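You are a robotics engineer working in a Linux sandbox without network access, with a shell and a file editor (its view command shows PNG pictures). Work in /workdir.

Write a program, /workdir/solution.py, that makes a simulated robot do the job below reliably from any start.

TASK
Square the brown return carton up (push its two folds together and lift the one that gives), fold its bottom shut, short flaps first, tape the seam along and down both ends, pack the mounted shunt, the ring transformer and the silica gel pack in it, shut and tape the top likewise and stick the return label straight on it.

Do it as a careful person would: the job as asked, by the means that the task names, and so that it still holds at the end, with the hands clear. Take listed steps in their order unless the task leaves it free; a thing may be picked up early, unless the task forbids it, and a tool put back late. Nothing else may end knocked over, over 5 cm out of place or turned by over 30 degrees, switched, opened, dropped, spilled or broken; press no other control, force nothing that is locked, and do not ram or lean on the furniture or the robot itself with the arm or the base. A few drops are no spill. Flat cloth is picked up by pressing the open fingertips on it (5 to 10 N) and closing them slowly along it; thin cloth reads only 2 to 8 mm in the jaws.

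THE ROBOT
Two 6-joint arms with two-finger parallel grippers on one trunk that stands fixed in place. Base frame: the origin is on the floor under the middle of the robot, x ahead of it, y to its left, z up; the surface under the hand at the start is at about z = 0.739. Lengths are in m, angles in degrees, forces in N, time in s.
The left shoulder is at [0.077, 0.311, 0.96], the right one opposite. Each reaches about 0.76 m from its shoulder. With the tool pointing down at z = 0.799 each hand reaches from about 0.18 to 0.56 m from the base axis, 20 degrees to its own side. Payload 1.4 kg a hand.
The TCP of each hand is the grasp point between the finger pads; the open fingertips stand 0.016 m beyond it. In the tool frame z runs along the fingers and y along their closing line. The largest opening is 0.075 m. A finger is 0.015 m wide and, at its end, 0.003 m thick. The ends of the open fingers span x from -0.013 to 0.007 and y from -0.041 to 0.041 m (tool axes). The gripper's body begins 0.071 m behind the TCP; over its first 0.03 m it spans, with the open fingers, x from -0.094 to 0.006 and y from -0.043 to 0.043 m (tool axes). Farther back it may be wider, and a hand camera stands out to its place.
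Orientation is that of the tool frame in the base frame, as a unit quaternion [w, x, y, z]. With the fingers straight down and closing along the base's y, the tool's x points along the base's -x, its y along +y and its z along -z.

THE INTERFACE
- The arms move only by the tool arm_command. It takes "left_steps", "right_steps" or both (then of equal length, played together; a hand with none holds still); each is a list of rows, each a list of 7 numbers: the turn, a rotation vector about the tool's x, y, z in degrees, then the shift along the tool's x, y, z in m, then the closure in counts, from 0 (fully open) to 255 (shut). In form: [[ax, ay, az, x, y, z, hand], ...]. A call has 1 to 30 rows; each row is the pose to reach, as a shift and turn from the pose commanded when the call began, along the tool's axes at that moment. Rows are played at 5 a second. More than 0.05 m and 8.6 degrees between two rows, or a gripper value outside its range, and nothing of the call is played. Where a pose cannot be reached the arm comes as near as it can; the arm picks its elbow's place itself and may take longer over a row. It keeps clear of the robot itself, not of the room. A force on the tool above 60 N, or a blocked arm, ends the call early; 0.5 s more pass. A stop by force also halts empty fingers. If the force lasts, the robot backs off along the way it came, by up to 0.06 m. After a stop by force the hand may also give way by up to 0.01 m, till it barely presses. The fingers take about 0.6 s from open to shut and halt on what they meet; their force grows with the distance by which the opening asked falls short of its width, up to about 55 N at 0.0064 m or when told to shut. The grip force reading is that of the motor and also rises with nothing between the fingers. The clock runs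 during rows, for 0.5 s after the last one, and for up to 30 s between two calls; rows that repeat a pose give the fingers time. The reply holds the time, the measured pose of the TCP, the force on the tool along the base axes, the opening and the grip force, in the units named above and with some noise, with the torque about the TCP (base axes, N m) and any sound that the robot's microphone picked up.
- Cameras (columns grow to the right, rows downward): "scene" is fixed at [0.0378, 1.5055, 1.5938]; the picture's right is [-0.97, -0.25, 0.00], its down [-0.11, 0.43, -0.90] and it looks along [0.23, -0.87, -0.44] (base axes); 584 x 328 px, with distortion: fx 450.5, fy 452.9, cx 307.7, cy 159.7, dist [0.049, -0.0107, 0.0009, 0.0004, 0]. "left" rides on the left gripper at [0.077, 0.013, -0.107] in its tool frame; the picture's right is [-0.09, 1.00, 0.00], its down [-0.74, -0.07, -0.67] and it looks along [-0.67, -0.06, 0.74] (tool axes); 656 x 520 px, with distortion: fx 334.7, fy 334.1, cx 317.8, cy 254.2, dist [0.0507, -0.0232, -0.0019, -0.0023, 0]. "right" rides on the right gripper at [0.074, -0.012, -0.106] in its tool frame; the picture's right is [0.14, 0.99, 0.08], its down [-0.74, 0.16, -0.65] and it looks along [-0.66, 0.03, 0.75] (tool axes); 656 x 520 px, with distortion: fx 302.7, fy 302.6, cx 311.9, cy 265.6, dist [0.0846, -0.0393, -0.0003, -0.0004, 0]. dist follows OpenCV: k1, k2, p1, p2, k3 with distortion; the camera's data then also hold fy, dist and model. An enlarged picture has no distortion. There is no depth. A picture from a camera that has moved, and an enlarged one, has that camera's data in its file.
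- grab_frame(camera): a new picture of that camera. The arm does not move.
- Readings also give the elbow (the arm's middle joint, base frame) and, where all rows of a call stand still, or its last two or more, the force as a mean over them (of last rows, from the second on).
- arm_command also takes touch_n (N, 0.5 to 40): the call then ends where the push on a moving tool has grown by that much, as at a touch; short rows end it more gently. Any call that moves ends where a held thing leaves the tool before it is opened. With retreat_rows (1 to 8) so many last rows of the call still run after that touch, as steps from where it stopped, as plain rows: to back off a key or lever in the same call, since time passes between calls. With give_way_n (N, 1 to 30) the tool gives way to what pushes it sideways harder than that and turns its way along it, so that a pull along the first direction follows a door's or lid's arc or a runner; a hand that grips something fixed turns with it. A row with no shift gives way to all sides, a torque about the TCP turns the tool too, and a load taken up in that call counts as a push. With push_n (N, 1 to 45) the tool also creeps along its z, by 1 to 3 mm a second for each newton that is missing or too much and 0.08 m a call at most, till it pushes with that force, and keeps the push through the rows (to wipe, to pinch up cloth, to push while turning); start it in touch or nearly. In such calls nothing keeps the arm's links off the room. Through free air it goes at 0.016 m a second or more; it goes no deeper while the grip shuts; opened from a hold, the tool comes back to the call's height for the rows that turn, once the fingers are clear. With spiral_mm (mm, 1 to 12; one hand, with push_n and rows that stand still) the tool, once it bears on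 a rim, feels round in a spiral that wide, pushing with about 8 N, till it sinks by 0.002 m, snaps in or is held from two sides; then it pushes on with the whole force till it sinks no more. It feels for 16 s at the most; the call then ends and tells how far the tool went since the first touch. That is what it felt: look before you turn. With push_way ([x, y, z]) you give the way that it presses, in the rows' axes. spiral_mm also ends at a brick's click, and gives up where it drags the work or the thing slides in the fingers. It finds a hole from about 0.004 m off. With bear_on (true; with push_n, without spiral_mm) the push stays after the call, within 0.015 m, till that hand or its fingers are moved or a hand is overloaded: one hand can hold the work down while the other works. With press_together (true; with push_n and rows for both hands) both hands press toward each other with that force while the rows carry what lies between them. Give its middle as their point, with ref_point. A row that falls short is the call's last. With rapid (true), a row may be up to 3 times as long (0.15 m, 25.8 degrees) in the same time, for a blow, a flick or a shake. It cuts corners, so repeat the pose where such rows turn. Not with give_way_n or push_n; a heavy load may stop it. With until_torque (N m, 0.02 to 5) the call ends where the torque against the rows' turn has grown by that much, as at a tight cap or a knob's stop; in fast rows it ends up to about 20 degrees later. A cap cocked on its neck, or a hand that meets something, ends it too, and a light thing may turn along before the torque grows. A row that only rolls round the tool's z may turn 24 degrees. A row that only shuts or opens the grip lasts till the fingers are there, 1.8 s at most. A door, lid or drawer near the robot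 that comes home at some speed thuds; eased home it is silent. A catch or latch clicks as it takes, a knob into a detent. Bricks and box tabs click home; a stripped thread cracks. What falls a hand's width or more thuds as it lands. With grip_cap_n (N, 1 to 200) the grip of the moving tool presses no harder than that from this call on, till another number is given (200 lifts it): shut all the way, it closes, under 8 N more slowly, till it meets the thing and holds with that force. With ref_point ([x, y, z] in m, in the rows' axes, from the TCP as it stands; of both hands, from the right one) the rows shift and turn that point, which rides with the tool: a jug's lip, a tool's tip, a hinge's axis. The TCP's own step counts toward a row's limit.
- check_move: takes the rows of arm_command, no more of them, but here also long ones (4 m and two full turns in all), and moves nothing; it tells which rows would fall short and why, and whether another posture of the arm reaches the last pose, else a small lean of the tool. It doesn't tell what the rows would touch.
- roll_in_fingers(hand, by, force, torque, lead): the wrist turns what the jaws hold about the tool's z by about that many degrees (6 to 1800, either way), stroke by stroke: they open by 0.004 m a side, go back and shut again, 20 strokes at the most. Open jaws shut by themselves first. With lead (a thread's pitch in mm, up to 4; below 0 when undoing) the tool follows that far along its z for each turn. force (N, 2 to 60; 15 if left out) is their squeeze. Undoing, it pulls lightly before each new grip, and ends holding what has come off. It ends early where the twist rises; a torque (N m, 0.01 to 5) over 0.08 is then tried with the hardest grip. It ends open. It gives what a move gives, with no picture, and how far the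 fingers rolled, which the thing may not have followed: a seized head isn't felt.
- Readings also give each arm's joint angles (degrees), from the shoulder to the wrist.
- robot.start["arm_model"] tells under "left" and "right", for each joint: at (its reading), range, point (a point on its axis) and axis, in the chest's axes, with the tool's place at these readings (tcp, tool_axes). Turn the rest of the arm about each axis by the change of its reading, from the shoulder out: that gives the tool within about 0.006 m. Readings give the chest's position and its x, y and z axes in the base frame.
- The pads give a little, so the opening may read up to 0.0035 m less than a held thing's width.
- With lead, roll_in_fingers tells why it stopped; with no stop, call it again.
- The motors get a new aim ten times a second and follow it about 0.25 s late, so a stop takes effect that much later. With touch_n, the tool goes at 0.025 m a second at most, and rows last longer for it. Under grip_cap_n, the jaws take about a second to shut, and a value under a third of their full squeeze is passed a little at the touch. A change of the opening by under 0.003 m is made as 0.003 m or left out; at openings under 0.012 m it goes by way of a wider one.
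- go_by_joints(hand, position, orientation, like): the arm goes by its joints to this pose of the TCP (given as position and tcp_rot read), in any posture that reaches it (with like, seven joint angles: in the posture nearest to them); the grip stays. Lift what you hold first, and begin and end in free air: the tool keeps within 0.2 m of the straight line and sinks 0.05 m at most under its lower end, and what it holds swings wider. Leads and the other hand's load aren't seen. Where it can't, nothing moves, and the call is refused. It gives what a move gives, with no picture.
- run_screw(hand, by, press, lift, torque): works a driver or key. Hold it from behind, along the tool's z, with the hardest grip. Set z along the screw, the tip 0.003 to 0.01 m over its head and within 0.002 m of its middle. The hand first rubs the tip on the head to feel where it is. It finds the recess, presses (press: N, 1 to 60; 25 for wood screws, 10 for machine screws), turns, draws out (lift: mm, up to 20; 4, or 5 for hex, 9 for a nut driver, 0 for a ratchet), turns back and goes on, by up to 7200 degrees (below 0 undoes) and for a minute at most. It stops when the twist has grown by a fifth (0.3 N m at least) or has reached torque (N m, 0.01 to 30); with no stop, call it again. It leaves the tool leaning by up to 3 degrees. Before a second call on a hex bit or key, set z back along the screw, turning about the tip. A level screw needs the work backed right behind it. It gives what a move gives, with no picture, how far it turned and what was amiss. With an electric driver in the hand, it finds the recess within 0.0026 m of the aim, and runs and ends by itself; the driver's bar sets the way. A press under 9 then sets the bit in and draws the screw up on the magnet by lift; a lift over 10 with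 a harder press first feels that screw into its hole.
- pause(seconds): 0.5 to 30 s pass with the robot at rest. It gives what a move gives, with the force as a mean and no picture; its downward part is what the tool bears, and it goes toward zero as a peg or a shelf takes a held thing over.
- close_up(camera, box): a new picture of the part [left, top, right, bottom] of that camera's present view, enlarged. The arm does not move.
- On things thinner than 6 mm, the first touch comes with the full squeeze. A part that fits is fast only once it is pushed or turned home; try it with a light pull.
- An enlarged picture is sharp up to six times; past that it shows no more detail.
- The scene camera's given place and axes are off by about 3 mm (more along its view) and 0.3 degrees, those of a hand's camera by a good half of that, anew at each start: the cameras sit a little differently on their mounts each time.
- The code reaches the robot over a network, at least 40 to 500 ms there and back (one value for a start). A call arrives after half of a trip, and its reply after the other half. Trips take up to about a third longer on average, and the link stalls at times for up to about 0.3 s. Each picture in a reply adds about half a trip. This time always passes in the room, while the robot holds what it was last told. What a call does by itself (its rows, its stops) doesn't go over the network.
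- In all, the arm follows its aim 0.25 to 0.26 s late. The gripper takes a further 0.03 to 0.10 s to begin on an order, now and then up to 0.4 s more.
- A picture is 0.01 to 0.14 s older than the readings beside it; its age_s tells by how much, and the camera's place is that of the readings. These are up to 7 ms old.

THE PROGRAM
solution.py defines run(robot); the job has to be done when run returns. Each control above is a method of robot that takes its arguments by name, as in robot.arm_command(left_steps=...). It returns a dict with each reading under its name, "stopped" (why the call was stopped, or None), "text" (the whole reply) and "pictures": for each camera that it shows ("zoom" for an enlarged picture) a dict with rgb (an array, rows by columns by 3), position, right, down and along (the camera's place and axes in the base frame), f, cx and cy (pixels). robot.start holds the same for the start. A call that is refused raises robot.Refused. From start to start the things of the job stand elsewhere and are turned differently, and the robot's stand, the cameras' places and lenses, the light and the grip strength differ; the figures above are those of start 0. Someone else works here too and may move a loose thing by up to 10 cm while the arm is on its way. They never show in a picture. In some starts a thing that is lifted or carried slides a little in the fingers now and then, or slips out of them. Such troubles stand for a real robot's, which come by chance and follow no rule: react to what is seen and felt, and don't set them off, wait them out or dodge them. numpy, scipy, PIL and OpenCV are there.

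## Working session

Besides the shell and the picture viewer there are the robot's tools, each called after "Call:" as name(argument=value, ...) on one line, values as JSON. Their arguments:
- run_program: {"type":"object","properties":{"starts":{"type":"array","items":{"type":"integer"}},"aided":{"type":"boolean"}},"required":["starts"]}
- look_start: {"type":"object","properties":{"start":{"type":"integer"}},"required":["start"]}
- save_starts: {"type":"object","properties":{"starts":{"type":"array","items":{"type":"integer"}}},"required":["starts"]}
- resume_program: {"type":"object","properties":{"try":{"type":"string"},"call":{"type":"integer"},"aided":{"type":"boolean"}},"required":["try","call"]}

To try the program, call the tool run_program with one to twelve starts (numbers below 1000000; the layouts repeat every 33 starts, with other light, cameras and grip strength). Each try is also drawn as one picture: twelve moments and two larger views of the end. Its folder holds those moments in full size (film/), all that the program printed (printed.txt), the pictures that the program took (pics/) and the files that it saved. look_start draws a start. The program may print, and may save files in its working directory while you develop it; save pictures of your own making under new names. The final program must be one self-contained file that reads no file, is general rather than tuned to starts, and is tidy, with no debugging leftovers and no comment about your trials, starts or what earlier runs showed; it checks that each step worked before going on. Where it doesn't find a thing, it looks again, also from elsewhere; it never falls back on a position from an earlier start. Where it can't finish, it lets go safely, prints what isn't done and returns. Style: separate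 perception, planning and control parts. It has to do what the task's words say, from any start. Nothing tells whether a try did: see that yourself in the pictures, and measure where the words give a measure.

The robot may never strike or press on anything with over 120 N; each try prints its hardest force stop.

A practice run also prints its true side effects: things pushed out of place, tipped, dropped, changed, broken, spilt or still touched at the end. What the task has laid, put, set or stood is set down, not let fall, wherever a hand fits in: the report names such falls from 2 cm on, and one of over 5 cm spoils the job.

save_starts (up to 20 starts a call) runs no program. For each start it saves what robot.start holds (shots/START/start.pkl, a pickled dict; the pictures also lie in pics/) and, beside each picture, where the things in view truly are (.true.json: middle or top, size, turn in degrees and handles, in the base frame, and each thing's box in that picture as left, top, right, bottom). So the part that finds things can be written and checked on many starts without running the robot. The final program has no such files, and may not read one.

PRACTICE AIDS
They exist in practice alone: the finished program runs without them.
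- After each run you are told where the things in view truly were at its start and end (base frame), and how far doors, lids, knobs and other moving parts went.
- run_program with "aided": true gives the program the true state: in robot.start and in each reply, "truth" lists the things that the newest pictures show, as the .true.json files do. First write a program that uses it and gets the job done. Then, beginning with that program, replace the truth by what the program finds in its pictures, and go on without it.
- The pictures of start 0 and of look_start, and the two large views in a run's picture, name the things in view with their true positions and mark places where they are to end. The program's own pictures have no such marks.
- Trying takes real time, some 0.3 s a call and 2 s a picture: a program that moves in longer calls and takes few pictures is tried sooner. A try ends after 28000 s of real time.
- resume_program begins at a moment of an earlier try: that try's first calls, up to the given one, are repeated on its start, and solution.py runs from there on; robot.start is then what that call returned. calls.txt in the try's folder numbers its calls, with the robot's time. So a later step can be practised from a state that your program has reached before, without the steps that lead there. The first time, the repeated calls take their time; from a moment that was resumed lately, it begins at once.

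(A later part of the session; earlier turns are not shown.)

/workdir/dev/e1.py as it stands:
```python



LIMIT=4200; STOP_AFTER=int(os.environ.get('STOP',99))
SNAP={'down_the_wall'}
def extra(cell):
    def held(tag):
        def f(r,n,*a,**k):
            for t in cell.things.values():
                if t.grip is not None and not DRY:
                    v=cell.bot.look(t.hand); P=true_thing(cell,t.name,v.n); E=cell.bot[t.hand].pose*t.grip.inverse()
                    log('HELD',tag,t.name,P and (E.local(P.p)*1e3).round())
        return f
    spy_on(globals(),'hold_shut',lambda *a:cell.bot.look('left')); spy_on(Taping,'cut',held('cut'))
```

```bash
cd /workdir; wc -l src/*.py; ls runs | tail -5; cat dev/all.sh dev/b.sh dev/build.sh
```

```text
   190 src/a_geometry.py
   283 src/b_models.py
   271 src/c_vision.py
   366 src/d_finding.py
   143 src/e_planning.py
   636 src/f_plans.py
   261 src/g_control.py
   249 src/h_workcell.py
   177 src/i_handling.py
   394 src/j_carton.py
   148 src/k_job.py
  3118 total
086_start282
086_start283
086_start284
086_start285
086_start290
#!/bin/bash
# dry run on the given layouts (default all), two at a time; prints only troubles
cd /workdir; dev/b.sh; export OMP_NUM_THREADS=1 OPENBLAS_NUM_THREADS=1
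echo ${@:-$(seq 0 32)} | xargs -n1 -P2 sh -c 'python3 dev/dry.py $0 2>&1 | grep -v "^real" | sed "s/Trouble while trying to //; s/robot t //" | uniq | tr "\n" " " | cut -c1-330' | sed 's/^-- //' | sort -n > /tmp/all.txt
grep -E '^[0-9]+ DONE' /tmp/all.txt | sed 's/ DONE /:/' | tr -d '\n'; echo; grep -vE '^[0-9]+ DONE' /tmp/all.txt
#!/bin/bash
cd /workdir; dev/build.sh dev/hooks.py dev/e1.py >/dev/null && [ -n "$1" ] && OMP_NUM_THREADS=1 OPENBLAS_NUM_THREADS=1 python3 dev/dry.py "$@"; true
#!/bin/bash
cd /workdir; cat src/*.py > solution.py; for f in "$@"; do cat $f >> solution.py; done; python3 -m py_compile solution.py && echo built
```

```bash
cd /workdir; cat src/j_carton.py
```

```text
# ======================================================================== control: working on the carton

CARTON_WEIGHT = 1.3


def approach(cell, hand, pose, opening):
    """Bring a hand to the carton with its fingers this far apart."""
    cell.bot.grip(hand, closure(opening))
    cell.travel(hand, pose)
    cell.check_carton(hand)


def drag_carton(cell, place, turn, force):
    bot, ways = cell.bot, plan_drag(cell, place, turn, force)
    for hand, way in ways.items():
        approach(cell, hand, way[0].pose, 0)
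    for hand, way in ways.items():
        bot.settle(hand, way[1].pose, 0.001)
    for first, last, pace in ((2, 4, 0.004), (4, 8, 0.008), (8, 11, 0.008)):
        bot.move({hand: way[first:last] for hand, way in ways.items()}, pace=pace)
    cell.expect(cell.carton.moved(cell.carton.slide(place, turn)))


def lay_flat_ready(cell):
    """Make room, and slide the flat carton to where both hands can square it."""
    target = plan_flat_place(cell)
    for _ in range(5):
        carton = cell.carton
        near = norm(carton.middle - target.middle) < 0.025 and carton.pose.angle_to(target.pose) < 10
        ready = near and squaring_margin(cell, carton) > 5
        clear_zone(cell, flat_zone(carton, carton if ready else target) + work_zone(cell))
        if ready:
            return
        turn = wrap(heading(target.pose.R[:, 0]) - heading(carton.pose.R[:, 0]))
        share = min(1, 50 / max(abs(turn), 1))
        drag_carton(cell, carton.middle + share * (target.middle - carton.middle), share * turn, 4.0)
    raise Failure('the flat carton does not slide into place')


def pin_down(bot, stop, inward, force=11.0):
    """The left fingertip feels for the table, then bears on the ledge by which the lower flap stands out."""
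    def height_at(pose):
        bot.go('left', Step(pose, force=-0.6 * force * Z), pace=0.003, hold=2)
        return bot['left'].pose(TIP)[2]

    rise, depth = 0.0065, 0.02
    bot.settle('left', stop + rise * Z)
    table = height_at(stop)
    if table < stop(TIP)[2] - 0.008:
        table = stop(TIP)[2]
    for _ in range(3):
        bot.go('left', Step(bot['left'].goal, force=0 * Z), bot['left'].goal + rise * Z, stop + rise * Z, pace=0.004)
        bot.settle('left', within=0.001)
        bot.go('left', stop + rise * Z + depth * inward, pace=0.003)
        step = height_at(stop + CARD * Z + (depth + 0.008) * inward) - table
        if 0.4 * CARD < step < 1.65 * CARD:
            bot['left'].bearing = True
            bot.go('left', Step(bot['left'].goal, force=-force * Z))
            return
        rise, depth = (rise + 0.0015, depth + 0.008) if step < CARD else (rise - 0.002, depth)
    raise Failure('the fingertip does not find the lower flap')


def open_walls(cell):
    """The left fingertip stops the carton while the right one pushes the far fold toward it and lifts it."""
    bot, carton = cell.bot, cell.carton
    stop, lifter = plan_squaring(carton)
    inward, lifted = carton.pose.R[:, 1], (carton.opening - 8) * (carton.opening > 20)
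    entry = lifter + WIDTH * carton.pose.R @ [cosd(lifted) - 1, 0, sind(lifted)]
    for hand, pose, opening in (('right', entry, FULL_OPENING), ('left', stop, 0)):
        bot[hand].carry(point=TIP)
        approach(cell, hand, pose + 0.04 * Z, opening)
    pin_down(bot, stop, inward)
    pinned, cell.doubts = bot['left'].pose(TIP), [Carton(carton.pose, opening) for opening in (30, 60, 85)]
    bot.go('right', entry, pace=0.006)
    bot.settle('right')
    for angles, pace, hold in (([1.3], .003, 2), (range(5, 21, 3), .004, 0),
                               (range(23, 63, 3), .008, 0), (range(65, 141, 3), .009, 12)):
        if norm((bot['left'].pose(TIP) - pinned) / [0.02, 0.02, 0.002]) > 1:
            back = np.maximum(np.linspace(angles[0], 2, 8), lifted)
            bot.go('right', *fold_arc(carton, lifter, back), entry, pace=0.008)
            raise Failure('the carton slides away')
        bot.go('right', *fold_arc(carton, lifter, np.maximum(angles, lifted)), pace=pace, hold=hold)
    bot.go('right', *fold_arc(carton, lifter, range(137, 66, -4)), pace=0.012)
    bot.go('left', Step(bot['left'].goal, force=0 * Z))
    bot['left'].bearing = False
    bot.move({'left': [bot['left'].goal - 0.04 * inward + 0.03 * Z],
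              'right': [bot['right'].goal + 0.02 * (Z + carton.pose.R[:, 0])]})
    cell.expect(cell.doubts[-1])


def needs_squaring(cell):
    """Tell whether the carton's walls lean too far, and it lies where the hands can open them."""
    carton = cell.carton
    return carton.opening < 65 and carton.pose.R[2, 2] > 0.9 and squaring_margin(cell, carton) > 0


def square_up(cell):
    if cell.carton.opening < 20:
        lay_flat_ready(cell)
    if needs_squaring(cell):
        open_walls(cell)
    if cell.carton.opening < 20 or needs_squaring(cell):
        raise Failure('the carton did not open')


def pinch(cell, hand, way, opening):
    """Take a flap between the fingers. If they find none, they go back the way they came."""
    approach(cell, hand, way[0], opening)
    cell.bot.go(hand, way[1], pace=0.009)
    if not 0.3 * CARD < cell.bot.grip(hand, SHUT) < 2 * CARD:
        cell.bot.grip(hand, closure(max(opening, cell.bot[hand].opening + 0.015)))
        cell.bot.go(hand, way[0])
        raise Failure('the fingers missed the flap')


def lead_by_flaps(cell, ways, after, weight):
    """Pinch flaps, follow a way with each while bearing a weight, and let go. The carton is then to be as `after`."""
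    bot, middle = cell.bot, cell.carton.middle
    cell.rest(*(hand for hand in HANDS if hand not in ways))
    for hand, way in ways.items():
        pinch(cell, hand, way, 0.042)
        bot[hand].carry(weight=weight / len(ways), middle=way[1].local(middle) * (len(ways) == 1 and weight > 0))
    cell.doubts = [after]
    bot.move({hand: way[2:-2] for hand, way in ways.items()}, pace=0.012, hold=6)
    bot.move({hand: [way[-2]] for hand, way in ways.items()}, pace=0.006)
    for hand in ways:
        bot[hand].carry()
    bot.move({hand: [way[-2]] for hand, way in ways.items()})
    for hand, way in ways.items():
        bot.grip(hand, closure(0.032))
        bot.go(hand, way[-1])
    cell.expect(after)


def tip_over(cell, force=5.0):
    bot, before = cell.bot, cell.carton
    plans, left, motion = plan_tip_over(cell, force)
    for hand, (way, pad) in plans.items():
        bot[hand].carry(point=pad)
        approach(cell, hand, way[0], FULL_OPENING)
    for hand, (way, _) in plans.items():
        bot.settle(hand, way[1] + 0.005 * SIDE[hand] * left)
    cell.doubts = [before.moved(motion).resting(cell.table)]
    for stages, share, pace in (([1], 0, .01), ([1], 1, .01), ([2], 1, .008), ([3, 4, 5, 6], 1, .012),
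                                ([7], 1, .006), ([7, 8], 0, .015)):
        bot.move({hand: [Step(way[k], force=-SIDE[hand] * share * force * left + 0.5 * Z * (1 < k < 5)) for k in stages]
                  for hand, (way, _) in plans.items()}, pace=pace)
    cell.expect(cell.doubts[0])


def set_up(cell, end, yaw):
    """Stand the carton on the work spot, with this end up and its seam at this heading."""
    place, weight = cell.spot + SHIFTS[yaw], CARTON_WEIGHT + sum(BUILDS[name].weight for name in cell.packed)
    for _ in range(5):
        carton = cell.carton
        off = norm((carton.middle - place)[:2] * [1, 0.6 if yaw == ACROSS else 1])
        for arm in cell.bot.arms.values():
            arm.carry()
        if needs_squaring(cell):
            open_walls(cell)
        elif carton.upper_end is None:
            lead_by_flaps(cell, *plan_stand_up(cell, end, place, yaw + np.array([0, -10, 15, 30, 45, 60])), weight)
        elif carton.upper_end != end:
            tip_over(cell)
        elif off > 0.027 or abs(wrap(heading(carton.pose.R[:, 0]) - yaw, 180)) > 6:
            lead_by_flaps(cell, *plan_turn(cell, place, yaw), weight)
        else:
            return
    raise Failure('the carton does not stand where it should')


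def bend(cell, hand, push, force):
    """Fold a flap with as much force as it needs, crease it and let it come back. The other hand holds against."""
    bot, arm, holder = cell.bot, cell.bot[hand], cell.bot[OTHER[hand]]
    arm.carry(point=TIP)
    start = push.stages()[1][0]
    approach(cell, hand, start.pose, FULL_OPENING * (1 - start.grip / SHUT))
    held_at, held_goal, aim = holder.pose(TIP), holder.goal, push.first + 15

    def go(*rows):
        steps = [push.step(*row) for row in rows]
        against = [Step(held_goal, force=-step.force * [1, 1, 0]) for step in steps]
        bot.move({hand: steps, holder.hand: against}, pace=0.008)

    go((push.first,), (push.first + 3, 2.0, push.first), (aim, 0.8 * force, push.first + 5))
    for _ in range(20):
        angle, radius = push.read(arm, (holder.pose(TIP) - held_at) * [1, 1, 0])
        if angle > push.last - 7 or radius < 0.025 or force >= (16 if angle < 120 else 9):
            break
        force = float(np.clip(force + 0.13 * (aim - angle), 2, 16))
        aim = min(angle + 17, push.last)
        go(((angle + aim) / 2, force, angle), (aim, force, (angle + aim) / 2))
    bot.pause(4.0)
    go(*[(a, share * force, a) for a, share in zip(np.linspace(1, 0.55, 6) * aim, (.7, .5, .35, .2, 0, 0))])
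    bot.go(hand, arm.goal + 0.03 * Z)


def fold_short_flaps(cell, end):
    """One hand holds the near long flap while the other folds; first the flap whose push squares the walls.

    Walls that can still give are locked beforehand, by a crease in that flap."""
    for _ in range(6):
        set_up(cell, end, ACROSS)
        carton = cell.carton
        first = (carton.side(-X, (0, 2)) + (1 if carton.opening < 90 else 3)) % 4
        sides = [side for side in (first, 4 - first) if carton.upper_flaps()[side] < 70]
        if not sides:
            return
        if carton.can_shear() and carton.upper_flaps()[1::2].max() < 18:
            lead_by_flaps(cell, *plan_creasing(cell, first), -2.0)
            continue
        hand, push, way = plan_short_flap(cell, sides[0])
        pinch(cell, OTHER[hand], way, 0.04)
        cell.bot[OTHER[hand]].carry(point=way[1].local(push.hinge + 0.04 * Z))
        bend(cell, hand, push, 5.0)
        cell.bot[OTHER[hand]].carry()
        cell.bot.grip(OTHER[hand], closure(0.035))
        cell.bot.go(OTHER[hand], way[0])
        cell.expect(Carton(carton.pose, 88, carton.folded(sides[:1], 88).flaps))
    raise Failure('the short flaps do not stay folded')


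def fold_long_flaps(cell, end):
    """One hand backs the opposite wall while the other folds; first the far flap.

    A push on an upright flap would tip the empty carton, so there the flap is creased beforehand."""
    for _ in range(7):
        if cell.carton.upper_end != end or cell.carton.standing_sides():
            set_up(cell, end, ASLANT)
        carton = cell.carton
        far = carton.side(X + Y, (0, 2))
        sides = [side for side in (far, 2 - far) if carton.upper_flaps()[side] < 42]
        if not sides:
            return
        if not cell.packed and carton.upper_flaps()[sides[0]] < 10:
            lead_by_flaps(cell, *plan_creasing(cell, sides[0]), -5.0)
            continue
        hand, push, way = plan_long_flap(cell, sides[0])
        approach(cell, OTHER[hand], way[0], LONG_FLAP_OPENINGS[OTHER[hand]])
        cell.bot.settle(OTHER[hand], way[1])
        bend(cell, hand, push, 6.0)
        cell.bot.go(OTHER[hand], Step(way[1], force=0 * Z), way[0])
        cell.expect(carton.folded(sides[:1], 52))
    raise Failure('the long flaps do not stay folded')


def hold_shut(cell, force=15.0):
    bot = cell.bot
    opening = np.clip(WIDTH + 0.03 - 2 * FLAP * sind(cell.carton.upper_flaps()[::2].min()), 0.06, FULL_OPENING)
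    bot['left'].carry(point=TIP)
    way = plan_hold(cell, opening, force)
    approach(cell, 'left', way[0], opening)
    bot.settle('left')
    for pose, share in ((way[1], 0.3), (way[2], 0.7), (way[2], 1)):
        bot.go('left', Step(pose, force=-share * force * Z), pace=0.006)
    if bot['left'].pose.p[2] > way[2].p[2] + 0.015:
        raise Failure('the flaps do not go down')
    cell.carton, cell.doubts = cell.carton.folded(range(4), 90), [cell.carton]


class Taping:
    """Guides the gun's roller in the seam's frame, while the left hand holds against its push."""

    def __init__(self, cell, gun):
        self.cell, self.bot, self.gun = cell, cell.bot, gun
        self.seam, self.offset, self.force = seam_of(cell.carton), np.zeros(3), 0.0

    def roller(self):
        return self.seam.local(self.bot['right'].pose(self.bot['right'].point))

    def roll(self, x, z, tilt, way=np.zeros(3), tries=3):
        """Go to a place, pressing one way; with more than one try, correct what is left across that way."""
        left, free = self.bot['left'], way == 0
        force = self.force * self.seam.R @ way
        for _ in range(tries):
            ways = {'right': [Step(self.seam * (gun_at(x, z, tilt) + self.offset * free) * self.gun.grip, force=force)]}
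            if norm((left.force + force)[:2]) > 0.1:
                ways['left'] = [Step(left.goal, force=left.force * Z - force * [1, 1, 0])]
            self.bot.move(ways, pace=0.005)
            error = ([x, 0, z] - self.roller()) * free
            if norm(error) < 0.004 or tries == 1:
                break
            self.offset = np.clip(self.offset + 0.7 * error, -0.02, 0.02)
        check_hold(self.cell, self.gun)

    def press(self, x, z, tilt, way):
        """Press harder and harder till the tape is heard to come off the roll."""
        for self.force in (5.0, 6.5, 8.0):
            self.roll(x, z, tilt, way, 1)
            if 'rip' in self.bot.sounds:
                break
        self.force += 1

    def round_edge(self, *places):
        """The roller eases off and goes round an edge in the air."""
        self.roll(*places[0], tries=1)
        self.offset = np.zeros(3)
        for place in places[1:]:
            self.roll(*place, tries=3 if place is places[-1] else 1)
        self.bot.sounds = ''

    def up_the_wall(self):
        """Where the roller meets the wall also shows how far the carton slid as its flaps were pressed down."""
        self.cell.travel('right', self.seam * gun_at(-.165, -.05, 0) * self.gun.grip)
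        self.roll(-.143, -TAPE_DOWN, 0)
        self.bot.sounds, self.force = '', 5.0
        self.roll(-.125, -TAPE_DOWN, 0, X, 1)
        slid = Pose(np.clip(self.roller()[0] + 0.122, -0.025, 0.015) * self.seam.R[:, 0])
        self.seam, self.cell.carton = slid * self.seam, self.cell.carton.moved(slid)
        self.press(-.125, -TAPE_DOWN, 0, X)
        self.roll(-.125, -.014, 0, X)
        if 'rip' not in self.bot.sounds:
            raise Failure('no tape comes off the roll')
        self.round_edge((-.126, -.014, 0), (-.132, .018, 0), (-.1, .016, 0))
        self.press(-.1, .011, 0, -Z)
        self.roll(-.04, .011, 0, -Z, 1)

    def along_the_seam(self):
        """The height at which the roller bears also shows how far the gun has slid in the fingers."""
        self.roll(.06, .011, 20, -Z)
        self.roll(.096, .011, 20, -Z)
        self.seam += np.clip(self.roller()[2] - 0.0125, -0.015, 0.015) * Z

    def down_the_wall(self):
        self.round_edge((.096, .012, 20), (.11, .022, FAR_TILT), (.136, .018, FAR_TILT), (.132, -.016, FAR_TILT))
        self.press(.125, -.016, FAR_TILT, -X)
        self.roll(.125, -TAPE_DOWN, FAR_TILT, -X)

    def cut(self):
        self.bot.sounds = ''
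        for tilt in (41, 36, 31, 26, 21):
            self.roll(.125, -TAPE_DOWN, tilt, -X, 1)
            if 'snap' in self.bot.sounds:
                break
        self.roll(.125, -TAPE_DOWN, 36, tries=1)
        self.roll(.15, -.05, 40, tries=1)


def lift_off(cell, hand, shift):
    cell.bot.go(hand, Step(cell.bot[hand].goal, force=0 * Z), cell.bot[hand].goal + shift)


def steady(cell, pose, force=13.0):
    """The left fingertip holds the carton down."""
    cell.travel('left', pose + 0.04 * Z)
    cell.bot.go('left', pose + 0.005 * Z)
    cell.bot.settle('left')
    cell.bot.go('left', Step(pose, force=-3 * Z), Step(pose, force=-force * Z))


def is_taped(cell):
    """Tell whether the flaps are shut and no bare stretch shows along the seam or down its ends."""
    views = cell.see_carton()
    seam, along = seam_of(cell.carton), np.linspace(-1, 1, 12)
    stretches = [('right', vectors(0.1 * along, 0, 0.001), Z)]
    stretches += [(hand, vectors(s * (LENGTH / 2 + CARD), 0, 0.018 * along - 0.032), [s, 0, 0.6])
                  for hand, s in SIDE.items()]
    for hand, points, way in stretches:
        share = taped_share(views, cell.carton, seam(points), seam.R[:, 1])
        for _ in range(2):
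            if share is None or share < 0.7:
                views.append(cell.watch(hand, seam(points[-1]), 0.27, seam.R @ way))
                share = taped_share(views, cell.carton, seam(points), seam.R[:, 1])
        if share is not None and share < 0.7:
            return False
    return cell.carton.upper_flaps().min() > 75


def tape_seam(cell):
    if cell.carton.upper_flaps().min() > 75 and is_taped(cell):
        return
    bot, gun = cell.bot, cell.things[GUN]
    grips = Grips(gun)
    fetch(cell, gun, grips, taping_scores(grips))
    cell.rest('right')
    hold_shut(cell)
    taping = Taping(cell, gun)
    taping.up_the_wall()
    steadying = plan_steady(cell, taping.seam, gun.grip, 13.0)
    lift_off(cell, 'left', taping.seam.R @ [0.04, 0, 0.04])
    bot.grip('left', SHUT)
    cell.rest('left')
    taping.along_the_seam()
    steady(cell, steadying)
    taping.down_the_wall()
    taping.cut()
    lift_off(cell, 'left', 0.04 * Z)
    cell.rest('left')
    put(cell, gun, plan_putting(cell, gun))
    if not is_taped(cell):
        raise Failure('the tape does not cover the seam')
```

```bash
cd /workdir; cat src/h_workcell.py src/i_handling.py
```

```text
# ======================================================================== control: getting about and looking round

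UNSEEN = (Boxes.between([.2, -1, 0], [1.2, 1, .8]) + Boxes.between([.68, -1, 0], [1.2, 1, 1.03])
          + Boxes.between([.15, -1, 0], [1.2, -.5, 2]))
REST = np.array([-17.0, -3, 95, 84, 90, -17])


class Workcell:
    """The robot, with what it knows of the things around it."""

    def __init__(self, robot):
        self.bot, self.things, self.carton, self.packed = Control(robot), {}, None, {}
        self.table, self.fixed, self.doubts = 0.74, UNSEEN, []
        self.desk = self.half_width = self.spot = self.lying_spot = None
        self.rng = np.random.default_rng(1)

    def lay_out(self, desk, half_width, leaflet):
        """Note the table, what stands beside and on it, and the spots where the carton is worked on."""
        self.desk, self.half_width = desk, half_width
        sides = Boxes.between([-.2, -2, -1], [1, -half_width - .01, 2]) + Boxes.between([.3, half_width, -1], [1, 2, 2])
        self.fixed = sides.at(desk) + LEAFLET.at(leaflet)
        edge = desk.p @ desk.R[:, 0] / desk.R[0, 0]
        self.spot, self.lying_spot = (np.array([x + max(0, edge - 0.33), 0, self.table]) for x in (0.43, 0.47))

    def table_box(self):
        return Boxes.between([-1, -2, 0], [2, 2, self.table])

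    def off_table(self):
        before, beside = Boxes.between([-1, -2, -1], [0, 2, 1]), Boxes.between([-1, self.half_width, -1], [1, 2, 1])
        return (before + beside).at(self.desk)

    def contents(self):
        return sum(self.packed.values(), Boxes()).at(self.carton.pose)

    def room(self, *ignore):
        parts = {name: thing.boxes() for name, thing in self.things.items() if thing.grip is None}
        parts.update(table=self.table_box(), carton=self.carton.panels if self.carton else Boxes())
        return sum((boxes for name, boxes in parts.items() if name not in ignore), self.fixed)

    def space(self, hand, alone=False):
        arm = self.bot[hand]
        return Space(arm.model, arm.tool_balls(), self.room(), None if alone else self.bot[OTHER[hand]].keep_out())

    def above(self, hand, pose):
        """A pose straight above this one, the higher the nearer things stand."""
        poses = Pose.row([pose + height * Z for height in (0.07, 0.1, 0.13)])
        q = self.bot[hand].model.joints(poses)
        margins, gaps = joint_margin(q), np.minimum(self.space(hand, alone=True).clearance(q), 0.04)
        return poses[np.where(margins >= min(margins[0], 3), gaps - [0, 0.003, 0.006], -np.inf).argmax()]

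    def travel(self, hand, pose):
        goal = self.bot[hand].model.joints([pose])[0]
        if joint_margin(goal) < -6:
            raise Failure('a pose is out of the %s arm\'s reach' % hand)
        self.take_posture(hand, goal)

    def take_posture(self, hand, goal):
        """Go to these joint angles by a free way. The other arm makes room if it is idle."""
        arm, other = self.bot[hand], self.bot[OTHER[hand]]
        arm.idle = False
        line = arm_balls(arm.model, np.linspace(arm.q, goal, 12)[2:], arm.tool_balls())
        if other.idle and ball_gaps(line, other.balls()).min() < 0.06:
            self.rest(other.hand)
        self.bot.follow(hand, self.space(hand).find_way(arm.q, goal, 0.04 if arm.weight else 0.025))

    def rest(self, *hands):
        for hand in hands:
            if norm(self.bot[hand].aim - REST) > 2:
                self.take_posture(hand, REST)
            self.bot[hand].idle = True

    def outlooks(self, hand, target, distances, lowest, tilts):
        """Joint angles at which this hand's camera has a free view of a point, its lines of sight and their tilts."""
        model, other = self.bot[hand].model, self.bot[OTHER[hand]]
        limits = np.transpose([(0, 360), (lowest, 90), distances, (0, 360), tilts])
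        around, up, far, spin, tilt = self.rng.uniform(*limits, (5000, 5)).T
        toward = rot(Z, around) @ rot(Y, -up)
        lines = far[:, None] * toward[..., 0]
        cameras = Pose(target + lines, toward @ frame(-X, x=Y) @ rot(Z, spin) @ rot(X, -tilt))
        q = model.joints(cameras * model.mount.inverse())
        good = np.flatnonzero(joint_margin(q) > 6)
        good = good[self.space(hand, alone=other.idle).clearance(q[good]) > 0.04]
        if self.carton and norm((target - self.carton.middle)[:2]) > 0.15:
            on_the_way = target + np.linspace(0.2 * lines[good], lines[good], 12)
            good = good[self.carton.panels.distance(on_the_way).min(0) > 0.04]
        if not len(good):
            raise Failure('the %s camera cannot get a view' % hand)
        return q[good], lines[good], tilt[good]

    def watch(self, hand, target, distance, way=Z):
        """A picture of a point, taken as nearly as is handy from this distance and direction."""
        arm = self.bot[hand]
        q, lines, tilt = self.outlooks(hand, target, (0.85 * distance, 1.3 * distance), 25, (14, 25))
        fitness = unit(lines) @ unit(way) - np.abs(norm(lines) - distance) + tilt / 150 - norm(q - arm.q) / 1500
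        self.take_posture(hand, q[fitness.argmax()])
        arm.idle = True
        return self.bot.look(hand)

    def find_flat(self):
        """Look for the flat carton, from one side after the other."""
        near = np.array([0.45, 0.03, self.table])
        for hand, way in itertools.product(HANDS, (Z, Z - 0.5 * X, Z + 0.5 * Y)):
            self.rest(OTHER[hand])
            view = self.watch(hand, near, 0.47, way)
            pose = find_flat_carton(view, self.table, near)
            if pose is not None:
                self.carton = Carton(pose)
                return
            card = view.on_plane(np.argwhere(view.card * view.free > 0.8)[::9, ::-1], self.table)
            card = card[norm(card - near) < 0.35]
            near = np.median(card, 0) if len(card) > 200 else near
        raise Failure('the carton was not found')

    def calibrate(self, count=7):
        """Find the arms' and cameras' errors from pictures of the flat carton in many postures, and give those."""
        calibration, views = self.bot.calibration, []
        calibration.sightings = []
        for hand in HANDS:
            self.rest(OTHER[hand])
            views.append(self.watch(hand, self.carton.middle, 0.47))
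            self.bot.hues[hand] = views[-1].grey, views[-1].tint
            postures = self.outlooks(hand, self.carton.middle, (0.3, 0.4), 35, (12, 18))[0]
            for q in varied_postures(postures, self.bot[hand].q, count, 4):
                self.take_posture(hand, q)
                views.append(self.bot.look(hand))
                if calibration.sight(views[-1], self.carton.pose):
                    self.carton = Carton(calibration.solve(self.carton.pose))
                if calibration.count(hand) == count:
                    break
            if calibration.count(hand) < count - 1:
                raise Failure('the pictures of the flat carton disagree')
        self.table = self.carton.pose.p[2] - CARD / 2
        for view in views:
            view.pose = calibration.camera(view.camera, view.joints)
        return views

    def survey(self):
        """Find the carton, the robot's own errors, the table and all loose things."""
        for hand in HANDS:
            self.bot.anchor(hand)
            self.bot.grip(hand, SHUT)
        self.things, self.carton, self.bot.hues, self.fixed = {}, None, {}, UNSEEN
        self.find_flat()
        views = self.calibrate()
        for hand in ('right', 'left'):
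            views += [self.watch(hand, self.carton.middle * [0, 1, 1] + [x, y * SIDE[hand], 0], 0.42)
                      for x, y in ((0.58, 0.3), (0.46, 0.45))]
            self.rest(hand)
        desk, half_width = self.see_table(views)
        self.lay_out(desk, half_width, find_leaflet(views, desk))
        for name in (GUN, LABEL) + GOODS:
            self.things[name] = self.search(name, views)

    def see_table(self, views):
        """The table's frame and half width, with more pictures of its left end as long as no side edge shows."""
        for y in (0.55, 0.62, 0.68, 0.6):
            desk, half_width, shown = find_table(views, np.array([*self.carton.middle[:2], self.table]))
            if shown > 0.17:
                return desk, half_width
            views.append(self.watch('left', np.array([0.48, y, self.table]), 0.42))
        raise Failure('the edges of the table were not found')

    def past_carton(self, view):
        view.hide(self.carton.panels.corners().reshape(-1, 3))
        return view

    def taken(self, name):
        """Where a thing cannot lie."""
        return self.room(name, 'table') + self.off_table()

    def search(self, name, views, hint=None):
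        """Find a thing on its side of the table, with more pictures from elsewhere as long as it doesn't show.

        It counts as found in a picture that is aimed at it."""
        hand, views = BUILDS[name].hand, list(views)
        middle, taken = self.desk([0.25, 0.33 * SIDE[hand], 0]), self.taken(name)
        hint = hint or find_lying(name, views, self.table, middle, 0.36, taken)
        spots = itertools.cycle(((0, 0), (0.18, -0.2), (0.15, 0.12), (-0.1, 0.12), (-0.1, -0.2), (0.1, -0.1)))
        for _ in range(9):
            near = hint.pose.p if hint else middle + np.append(next(spots), 0) * [1, SIDE[hand], 0]
            views.append(self.past_carton(self.watch(hand, near, 0.3 if hint else 0.38)))
            seen = find_lying(name, views[-1:], self.table, near, 0.05 if hint else 0.25, taken)
            if seen and hint:
                return seen
            hint = seen or (None if hint else find_lying(name, views, self.table, middle, 0.36, taken))
        raise Failure('the %s was not found' % name)

    def see(self, thing):
        """Find a thing anew."""
        view = self.past_carton(self.watch(thing.hand, thing.pose.p, 0.32))
        seen = find_lying(thing.name, [view], self.table, thing.pose.p, 0.14, self.taken(thing.name))
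        if seen is None or norm(seen.pose.p - thing.pose.p) > 0.04:
            seen = self.search(thing.name, [view], seen)
        thing.pose, thing.face, thing.lost = seen.pose, seen.face, False

    def glance(self, thing):
        """Tell from where the hand is whether a thing still lies in its place, and note that more exactly."""
        sighting = confirm_thing(thing, self.past_carton(self.bot.look(thing.hand)))
        if sighting is None or norm(sighting.pose.p - thing.pose.p) > 0.02 or sighting.pose.angle_to(thing.pose) > 15:
            return False
        thing.pose = sighting.pose
        return True

    def find_inside(self, thing):
        """Tell whether a thing shows on the floor of the open carton, and note where."""
        floor, looks = carton_floor(self), PACKED_SHUNT if thing.name == SHUNT else thing.name
        for x, y in (SLOTS[thing.name], (-0.04, 0), (0.04, 0)):
            view = self.watch(thing.hand, floor([x, y, 0.02]), 0.38, floor.R @ [-x, -y, 0.25])
            sighting = find_thing(looks, [view], floor.p[2], floor.p, 0.1)
            if sighting:
                thing.pose = sighting.pose
                return True
        return False

    def within_walls(self, thing):
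        return np.all(np.abs(carton_floor(self).local(thing.pose.p)[:2]) < [LENGTH / 2, WIDTH / 2])

    def note_packed(self, thing):
        self.packed[thing.name] = self.things.pop(thing.name).boxes().at(self.carton.pose.inverse())

    def carton_view(self, hand):
        target = np.array([*self.carton.middle[:2], self.carton.panels.corners()[..., 2].max() - 0.05])
        return self.watch(hand, target, 0.42, [-0.25, 0.65 * SIDE[hand], 0.72])

    def see_carton(self):
        """Fit the carton's state to new pictures, and give those. It may have slid, or be as one of `doubts`."""
        for k in range(3):
            views, guesses = [self.carton_view(hand) for hand in HANDS], [self.carton] + self.doubts
            may_topple = k > 0 and self.carton.upper_end is not None and not self.packed
            carton, share = locate_carton(views, guesses + self.carton.toppled(self.table) * may_topple)
            if share > 0.45 and norm((carton.middle - self.carton.middle)[:2]) < 0.09:
                self.carton, self.doubts = carton, []
                return views
            guesses = [guess.moved(guess.slide(carton.middle, 0.0)) for guess in guesses]
            self.carton, *self.doubts = [carton] * int(share > 0.45) + guesses
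        raise Failure('the carton was not found')

    def expect(self, carton):
        """Look at the carton after work that should have left it in this state."""
        self.carton, self.doubts = carton, [self.carton] + [doubt for doubt in self.doubts if doubt is not carton]
        return self.see_carton()

    def check_carton(self, hand):
        """Make sure from where a hand is that the carton is still in its place."""
        carton, fit = fit_carton([self.bot.look(hand)], self.carton, 0.008, 2.0, 3.0)
        if fit.count > 30 and (fit.share < 0.3 or norm(carton.middle - self.carton.middle) > 0.018):
            raise Failure('the carton has moved')


# ======================================================================== control: handling loose things


def load(arm, thing):
    """Note that a hand holds a thing."""
    balls, grip = thing.balls(), thing.grip
    middle = grip.local(balls[:, :3].mean(0))
    arm.carry(np.column_stack([grip.local(balls[:, :3]), balls[:, 3]]), thing.build.weight, middle,
              grip.local(ROLLER) if thing.name == GUN else middle)


def holds(cell, thing):
    """Tell by the fingers' opening whether a thing is in the hand. If not, it is taken to lie below."""
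    arm = cell.bot[thing.hand]
    if (0.7 if thing.face == thing.name else 0.45) * thing.width() < arm.opening < thing.width() + 0.012:
        return True
    if thing.grip is not None:
        pose = arm.pose * thing.grip.inverse()
        thing.pose = Pose([*pose.p[:2], thing.home.p[2]], rot(Z, heading(pose.R[:, 0])))
    thing.grip, thing.lost = None, True
    arm.carry()
    return False


def check_hold(cell, thing):
    if not holds(cell, thing):
        raise Failure('the %s is not in the hand' % thing.name)


def pick(cell, thing, grips, k):
    """Take a thing from the table. Tells whether it still lay where it was expected."""
    bot, hand = cell.bot, thing.hand
    bot.grip(hand, closure(grips.opening))
    cell.travel(hand, thing.pose * grips.taken[k] + 0.07 * Z)
    if not cell.glance(thing):
        before = thing.pose
        cell.see(thing)
        if norm(thing.pose.p - before.p) > 0.012 or thing.pose.angle_to(before) > 8:
            return False
        cell.travel(hand, thing.pose * grips.taken[k] + 0.07 * Z)
    pose = thing.pose * grips.taken[k]
    bot.go(hand, pose + 0.04 * Z, pose, pace=0.01)
    bot.settle(hand)
    bot.grip(hand, SHUT, thing.build.squeeze)
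    check_hold(cell, thing)
    thing.grip = grips.held[k]
    load(bot[hand], thing)
    bot.go(hand, cell.above(hand, pose), pace=0.01)
    check_hold(cell, thing)
    if thing.name in GOODS:
        bot.weigh(hand)
    return True


def set_down(cell, thing, pose, way_out, gap):
    """Lower what a hand holds till it rests, open by a gap and draw back."""
    bot, hand = cell.bot, thing.hand
    check_hold(cell, thing)
    bot.go(hand, pose + 0.003 * Z, pace=0.008)
    bot[hand].carry()
    bot.go(hand, pose)
    bot.grip(hand, closure(bot[hand].opening + gap))
    thing.pose, thing.grip = pose * thing.grip.inverse(), None
    bot.go(hand, *way_out)


def put(cell, thing, place):
    pose = place * thing.grip
    cell.travel(thing.hand, cell.above(thing.hand, pose))
    set_down(cell, thing, pose, [pose + 0.07 * Z], 0.025)


def pull(cell, thing, hook, force=4.0):
    """Press on a thing and draw it within reach. Tells whether it came along.

    The hand is braced for as much drag as there turns out to be, so that this doesn't tilt it off its pad."""
    bot, hand, before = cell.bot, thing.hand, thing.pose
    way, opening = plan_pull(cell, thing, force, hook)
    bot.grip(hand, closure(opening))
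    cell.travel(hand, way[0])
    bot.settle(hand)
    bot.settle(hand, way[1], 0.003)
    thing.lost, drag = True, 0.35 * force * unit(way[2].p - way[1].p)
    bot.go(hand, Step(way[1], force=-force * Z), Step(way[1], force=drag - force * Z), pace=0.008)
    for _ in range(4):
        bot.go(hand, Step(way[2], force=drag - force * Z), pace=0.008)
        lag = (way[2].p - bot[hand].pose.p) * [1, 1, 0]
        if norm(lag) < 0.007:
            break
        drag = drag + 110 * lag
        drag /= max(1, norm(drag) / force)
    bot.go(hand, Step(way[2] - lag, force=-force * Z), Step(way[2] - lag, force=0 * Z), way[3], pace=0.008)
    thing.pose = before + 0.8 * (way[2].p - lag - way[1].p) * [1, 1, 0]
    cell.see(thing)
    return norm(thing.pose.p - before.p) > 0.025


def make_ready(cell, thing, grips, wanted, zone=Boxes()):
    """Bring a thing to lie outside a zone and so that one of the wanted grips can take it. Gives that grip."""
    checked = hook = False
    for _ in range(8):
        now = grip_scores(cell, thing, grips)
        if np.isfinite((now + wanted).max()) and not in_zone(thing, zone):
            return (now + wanted).argmax()
        if np.isfinite(now.max()):
            k, place = plan_parking(cell, thing, grips, now, wanted, zone)
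            if pick(cell, thing, grips, k):
                put(cell, thing, place)
        elif not checked:
            cell.see(thing)
            checked = True
        elif not pull(cell, thing, hook):
            hook = not hook
    raise Failure('the %s cannot be brought within reach' % thing.name)


def fetch(cell, thing, grips, wanted):
    """Take a thing with one of the wanted grips, and give that."""
    for _ in range(3):
        k = make_ready(cell, thing, grips, wanted)
        if pick(cell, thing, grips, k):
            return k
    raise Failure('the %s does not stay in its place' % thing.name)


def clear_zone(cell, zone):
    """Move the goods and the gun out of a zone."""
    for thing in sorted(cell.things.values(), key=lambda t: norm(t.pose.p - arm_base(t.hand))):
        if thing.name != LABEL and in_zone(thing, zone):
            grips = Grips(thing)
            make_ready(cell, thing, grips, upright_scores(grips), zone)


def let_go(cell):
    """Stop pressing, draw both hands back as far as they can go, and put down what they hold."""
    bot = cell.bot
    bot.pause(1.0)
    held = [thing for thing in cell.things.values() if thing.grip is not None and holds(cell, thing)]
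    busy = [arm for arm in bot.arms.values() if not arm.idle]
    for arm in busy:
        arm.bearing, arm.aim = False, np.clip(arm.q, JOINT_LOW + 4, JOINT_HIGH - 4)
    if busy:
        with contextlib.suppress(Failure):
            bot.move({arm.hand: [Step(arm.goal, force=0 * Z)] for arm in busy})
    for arm in busy:
        if all(thing.hand != arm.hand for thing in held):
            arm.carry()
            bot.grip(arm.hand, min(arm.grip, closure(arm.opening + 0.025)))
        with contextlib.suppress(Failure):
            bot.go(arm.hand, Step(plan_retreat(cell, arm.hand), force=0 * Z))
        arm.idle = True
    for thing in held:
        put(cell, thing, plan_putting(cell, thing))
        bot[thing.hand].idle = True


def find_lost(cell, thing):
    """Find a thing again. Goods in the carton stay there, as do those that were lost over it and show nowhere else."""
    packing = thing.name in GOODS and cell.carton.upper_end == TOP
    try:
        if not (packing and cell.find_inside(thing)):
            cell.see(thing)
    except Failure:
        if not (packing and cell.within_walls(thing)):
            raise
    if thing.lost:
        cell.note_packed(thing)


def look_anew(cell):
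    """Find the carton and what has been lost."""
    if cell.things:
        cell.see_carton()
    for thing in [thing for thing in cell.things.values() if thing.lost]:
        find_lost(cell, thing)
```

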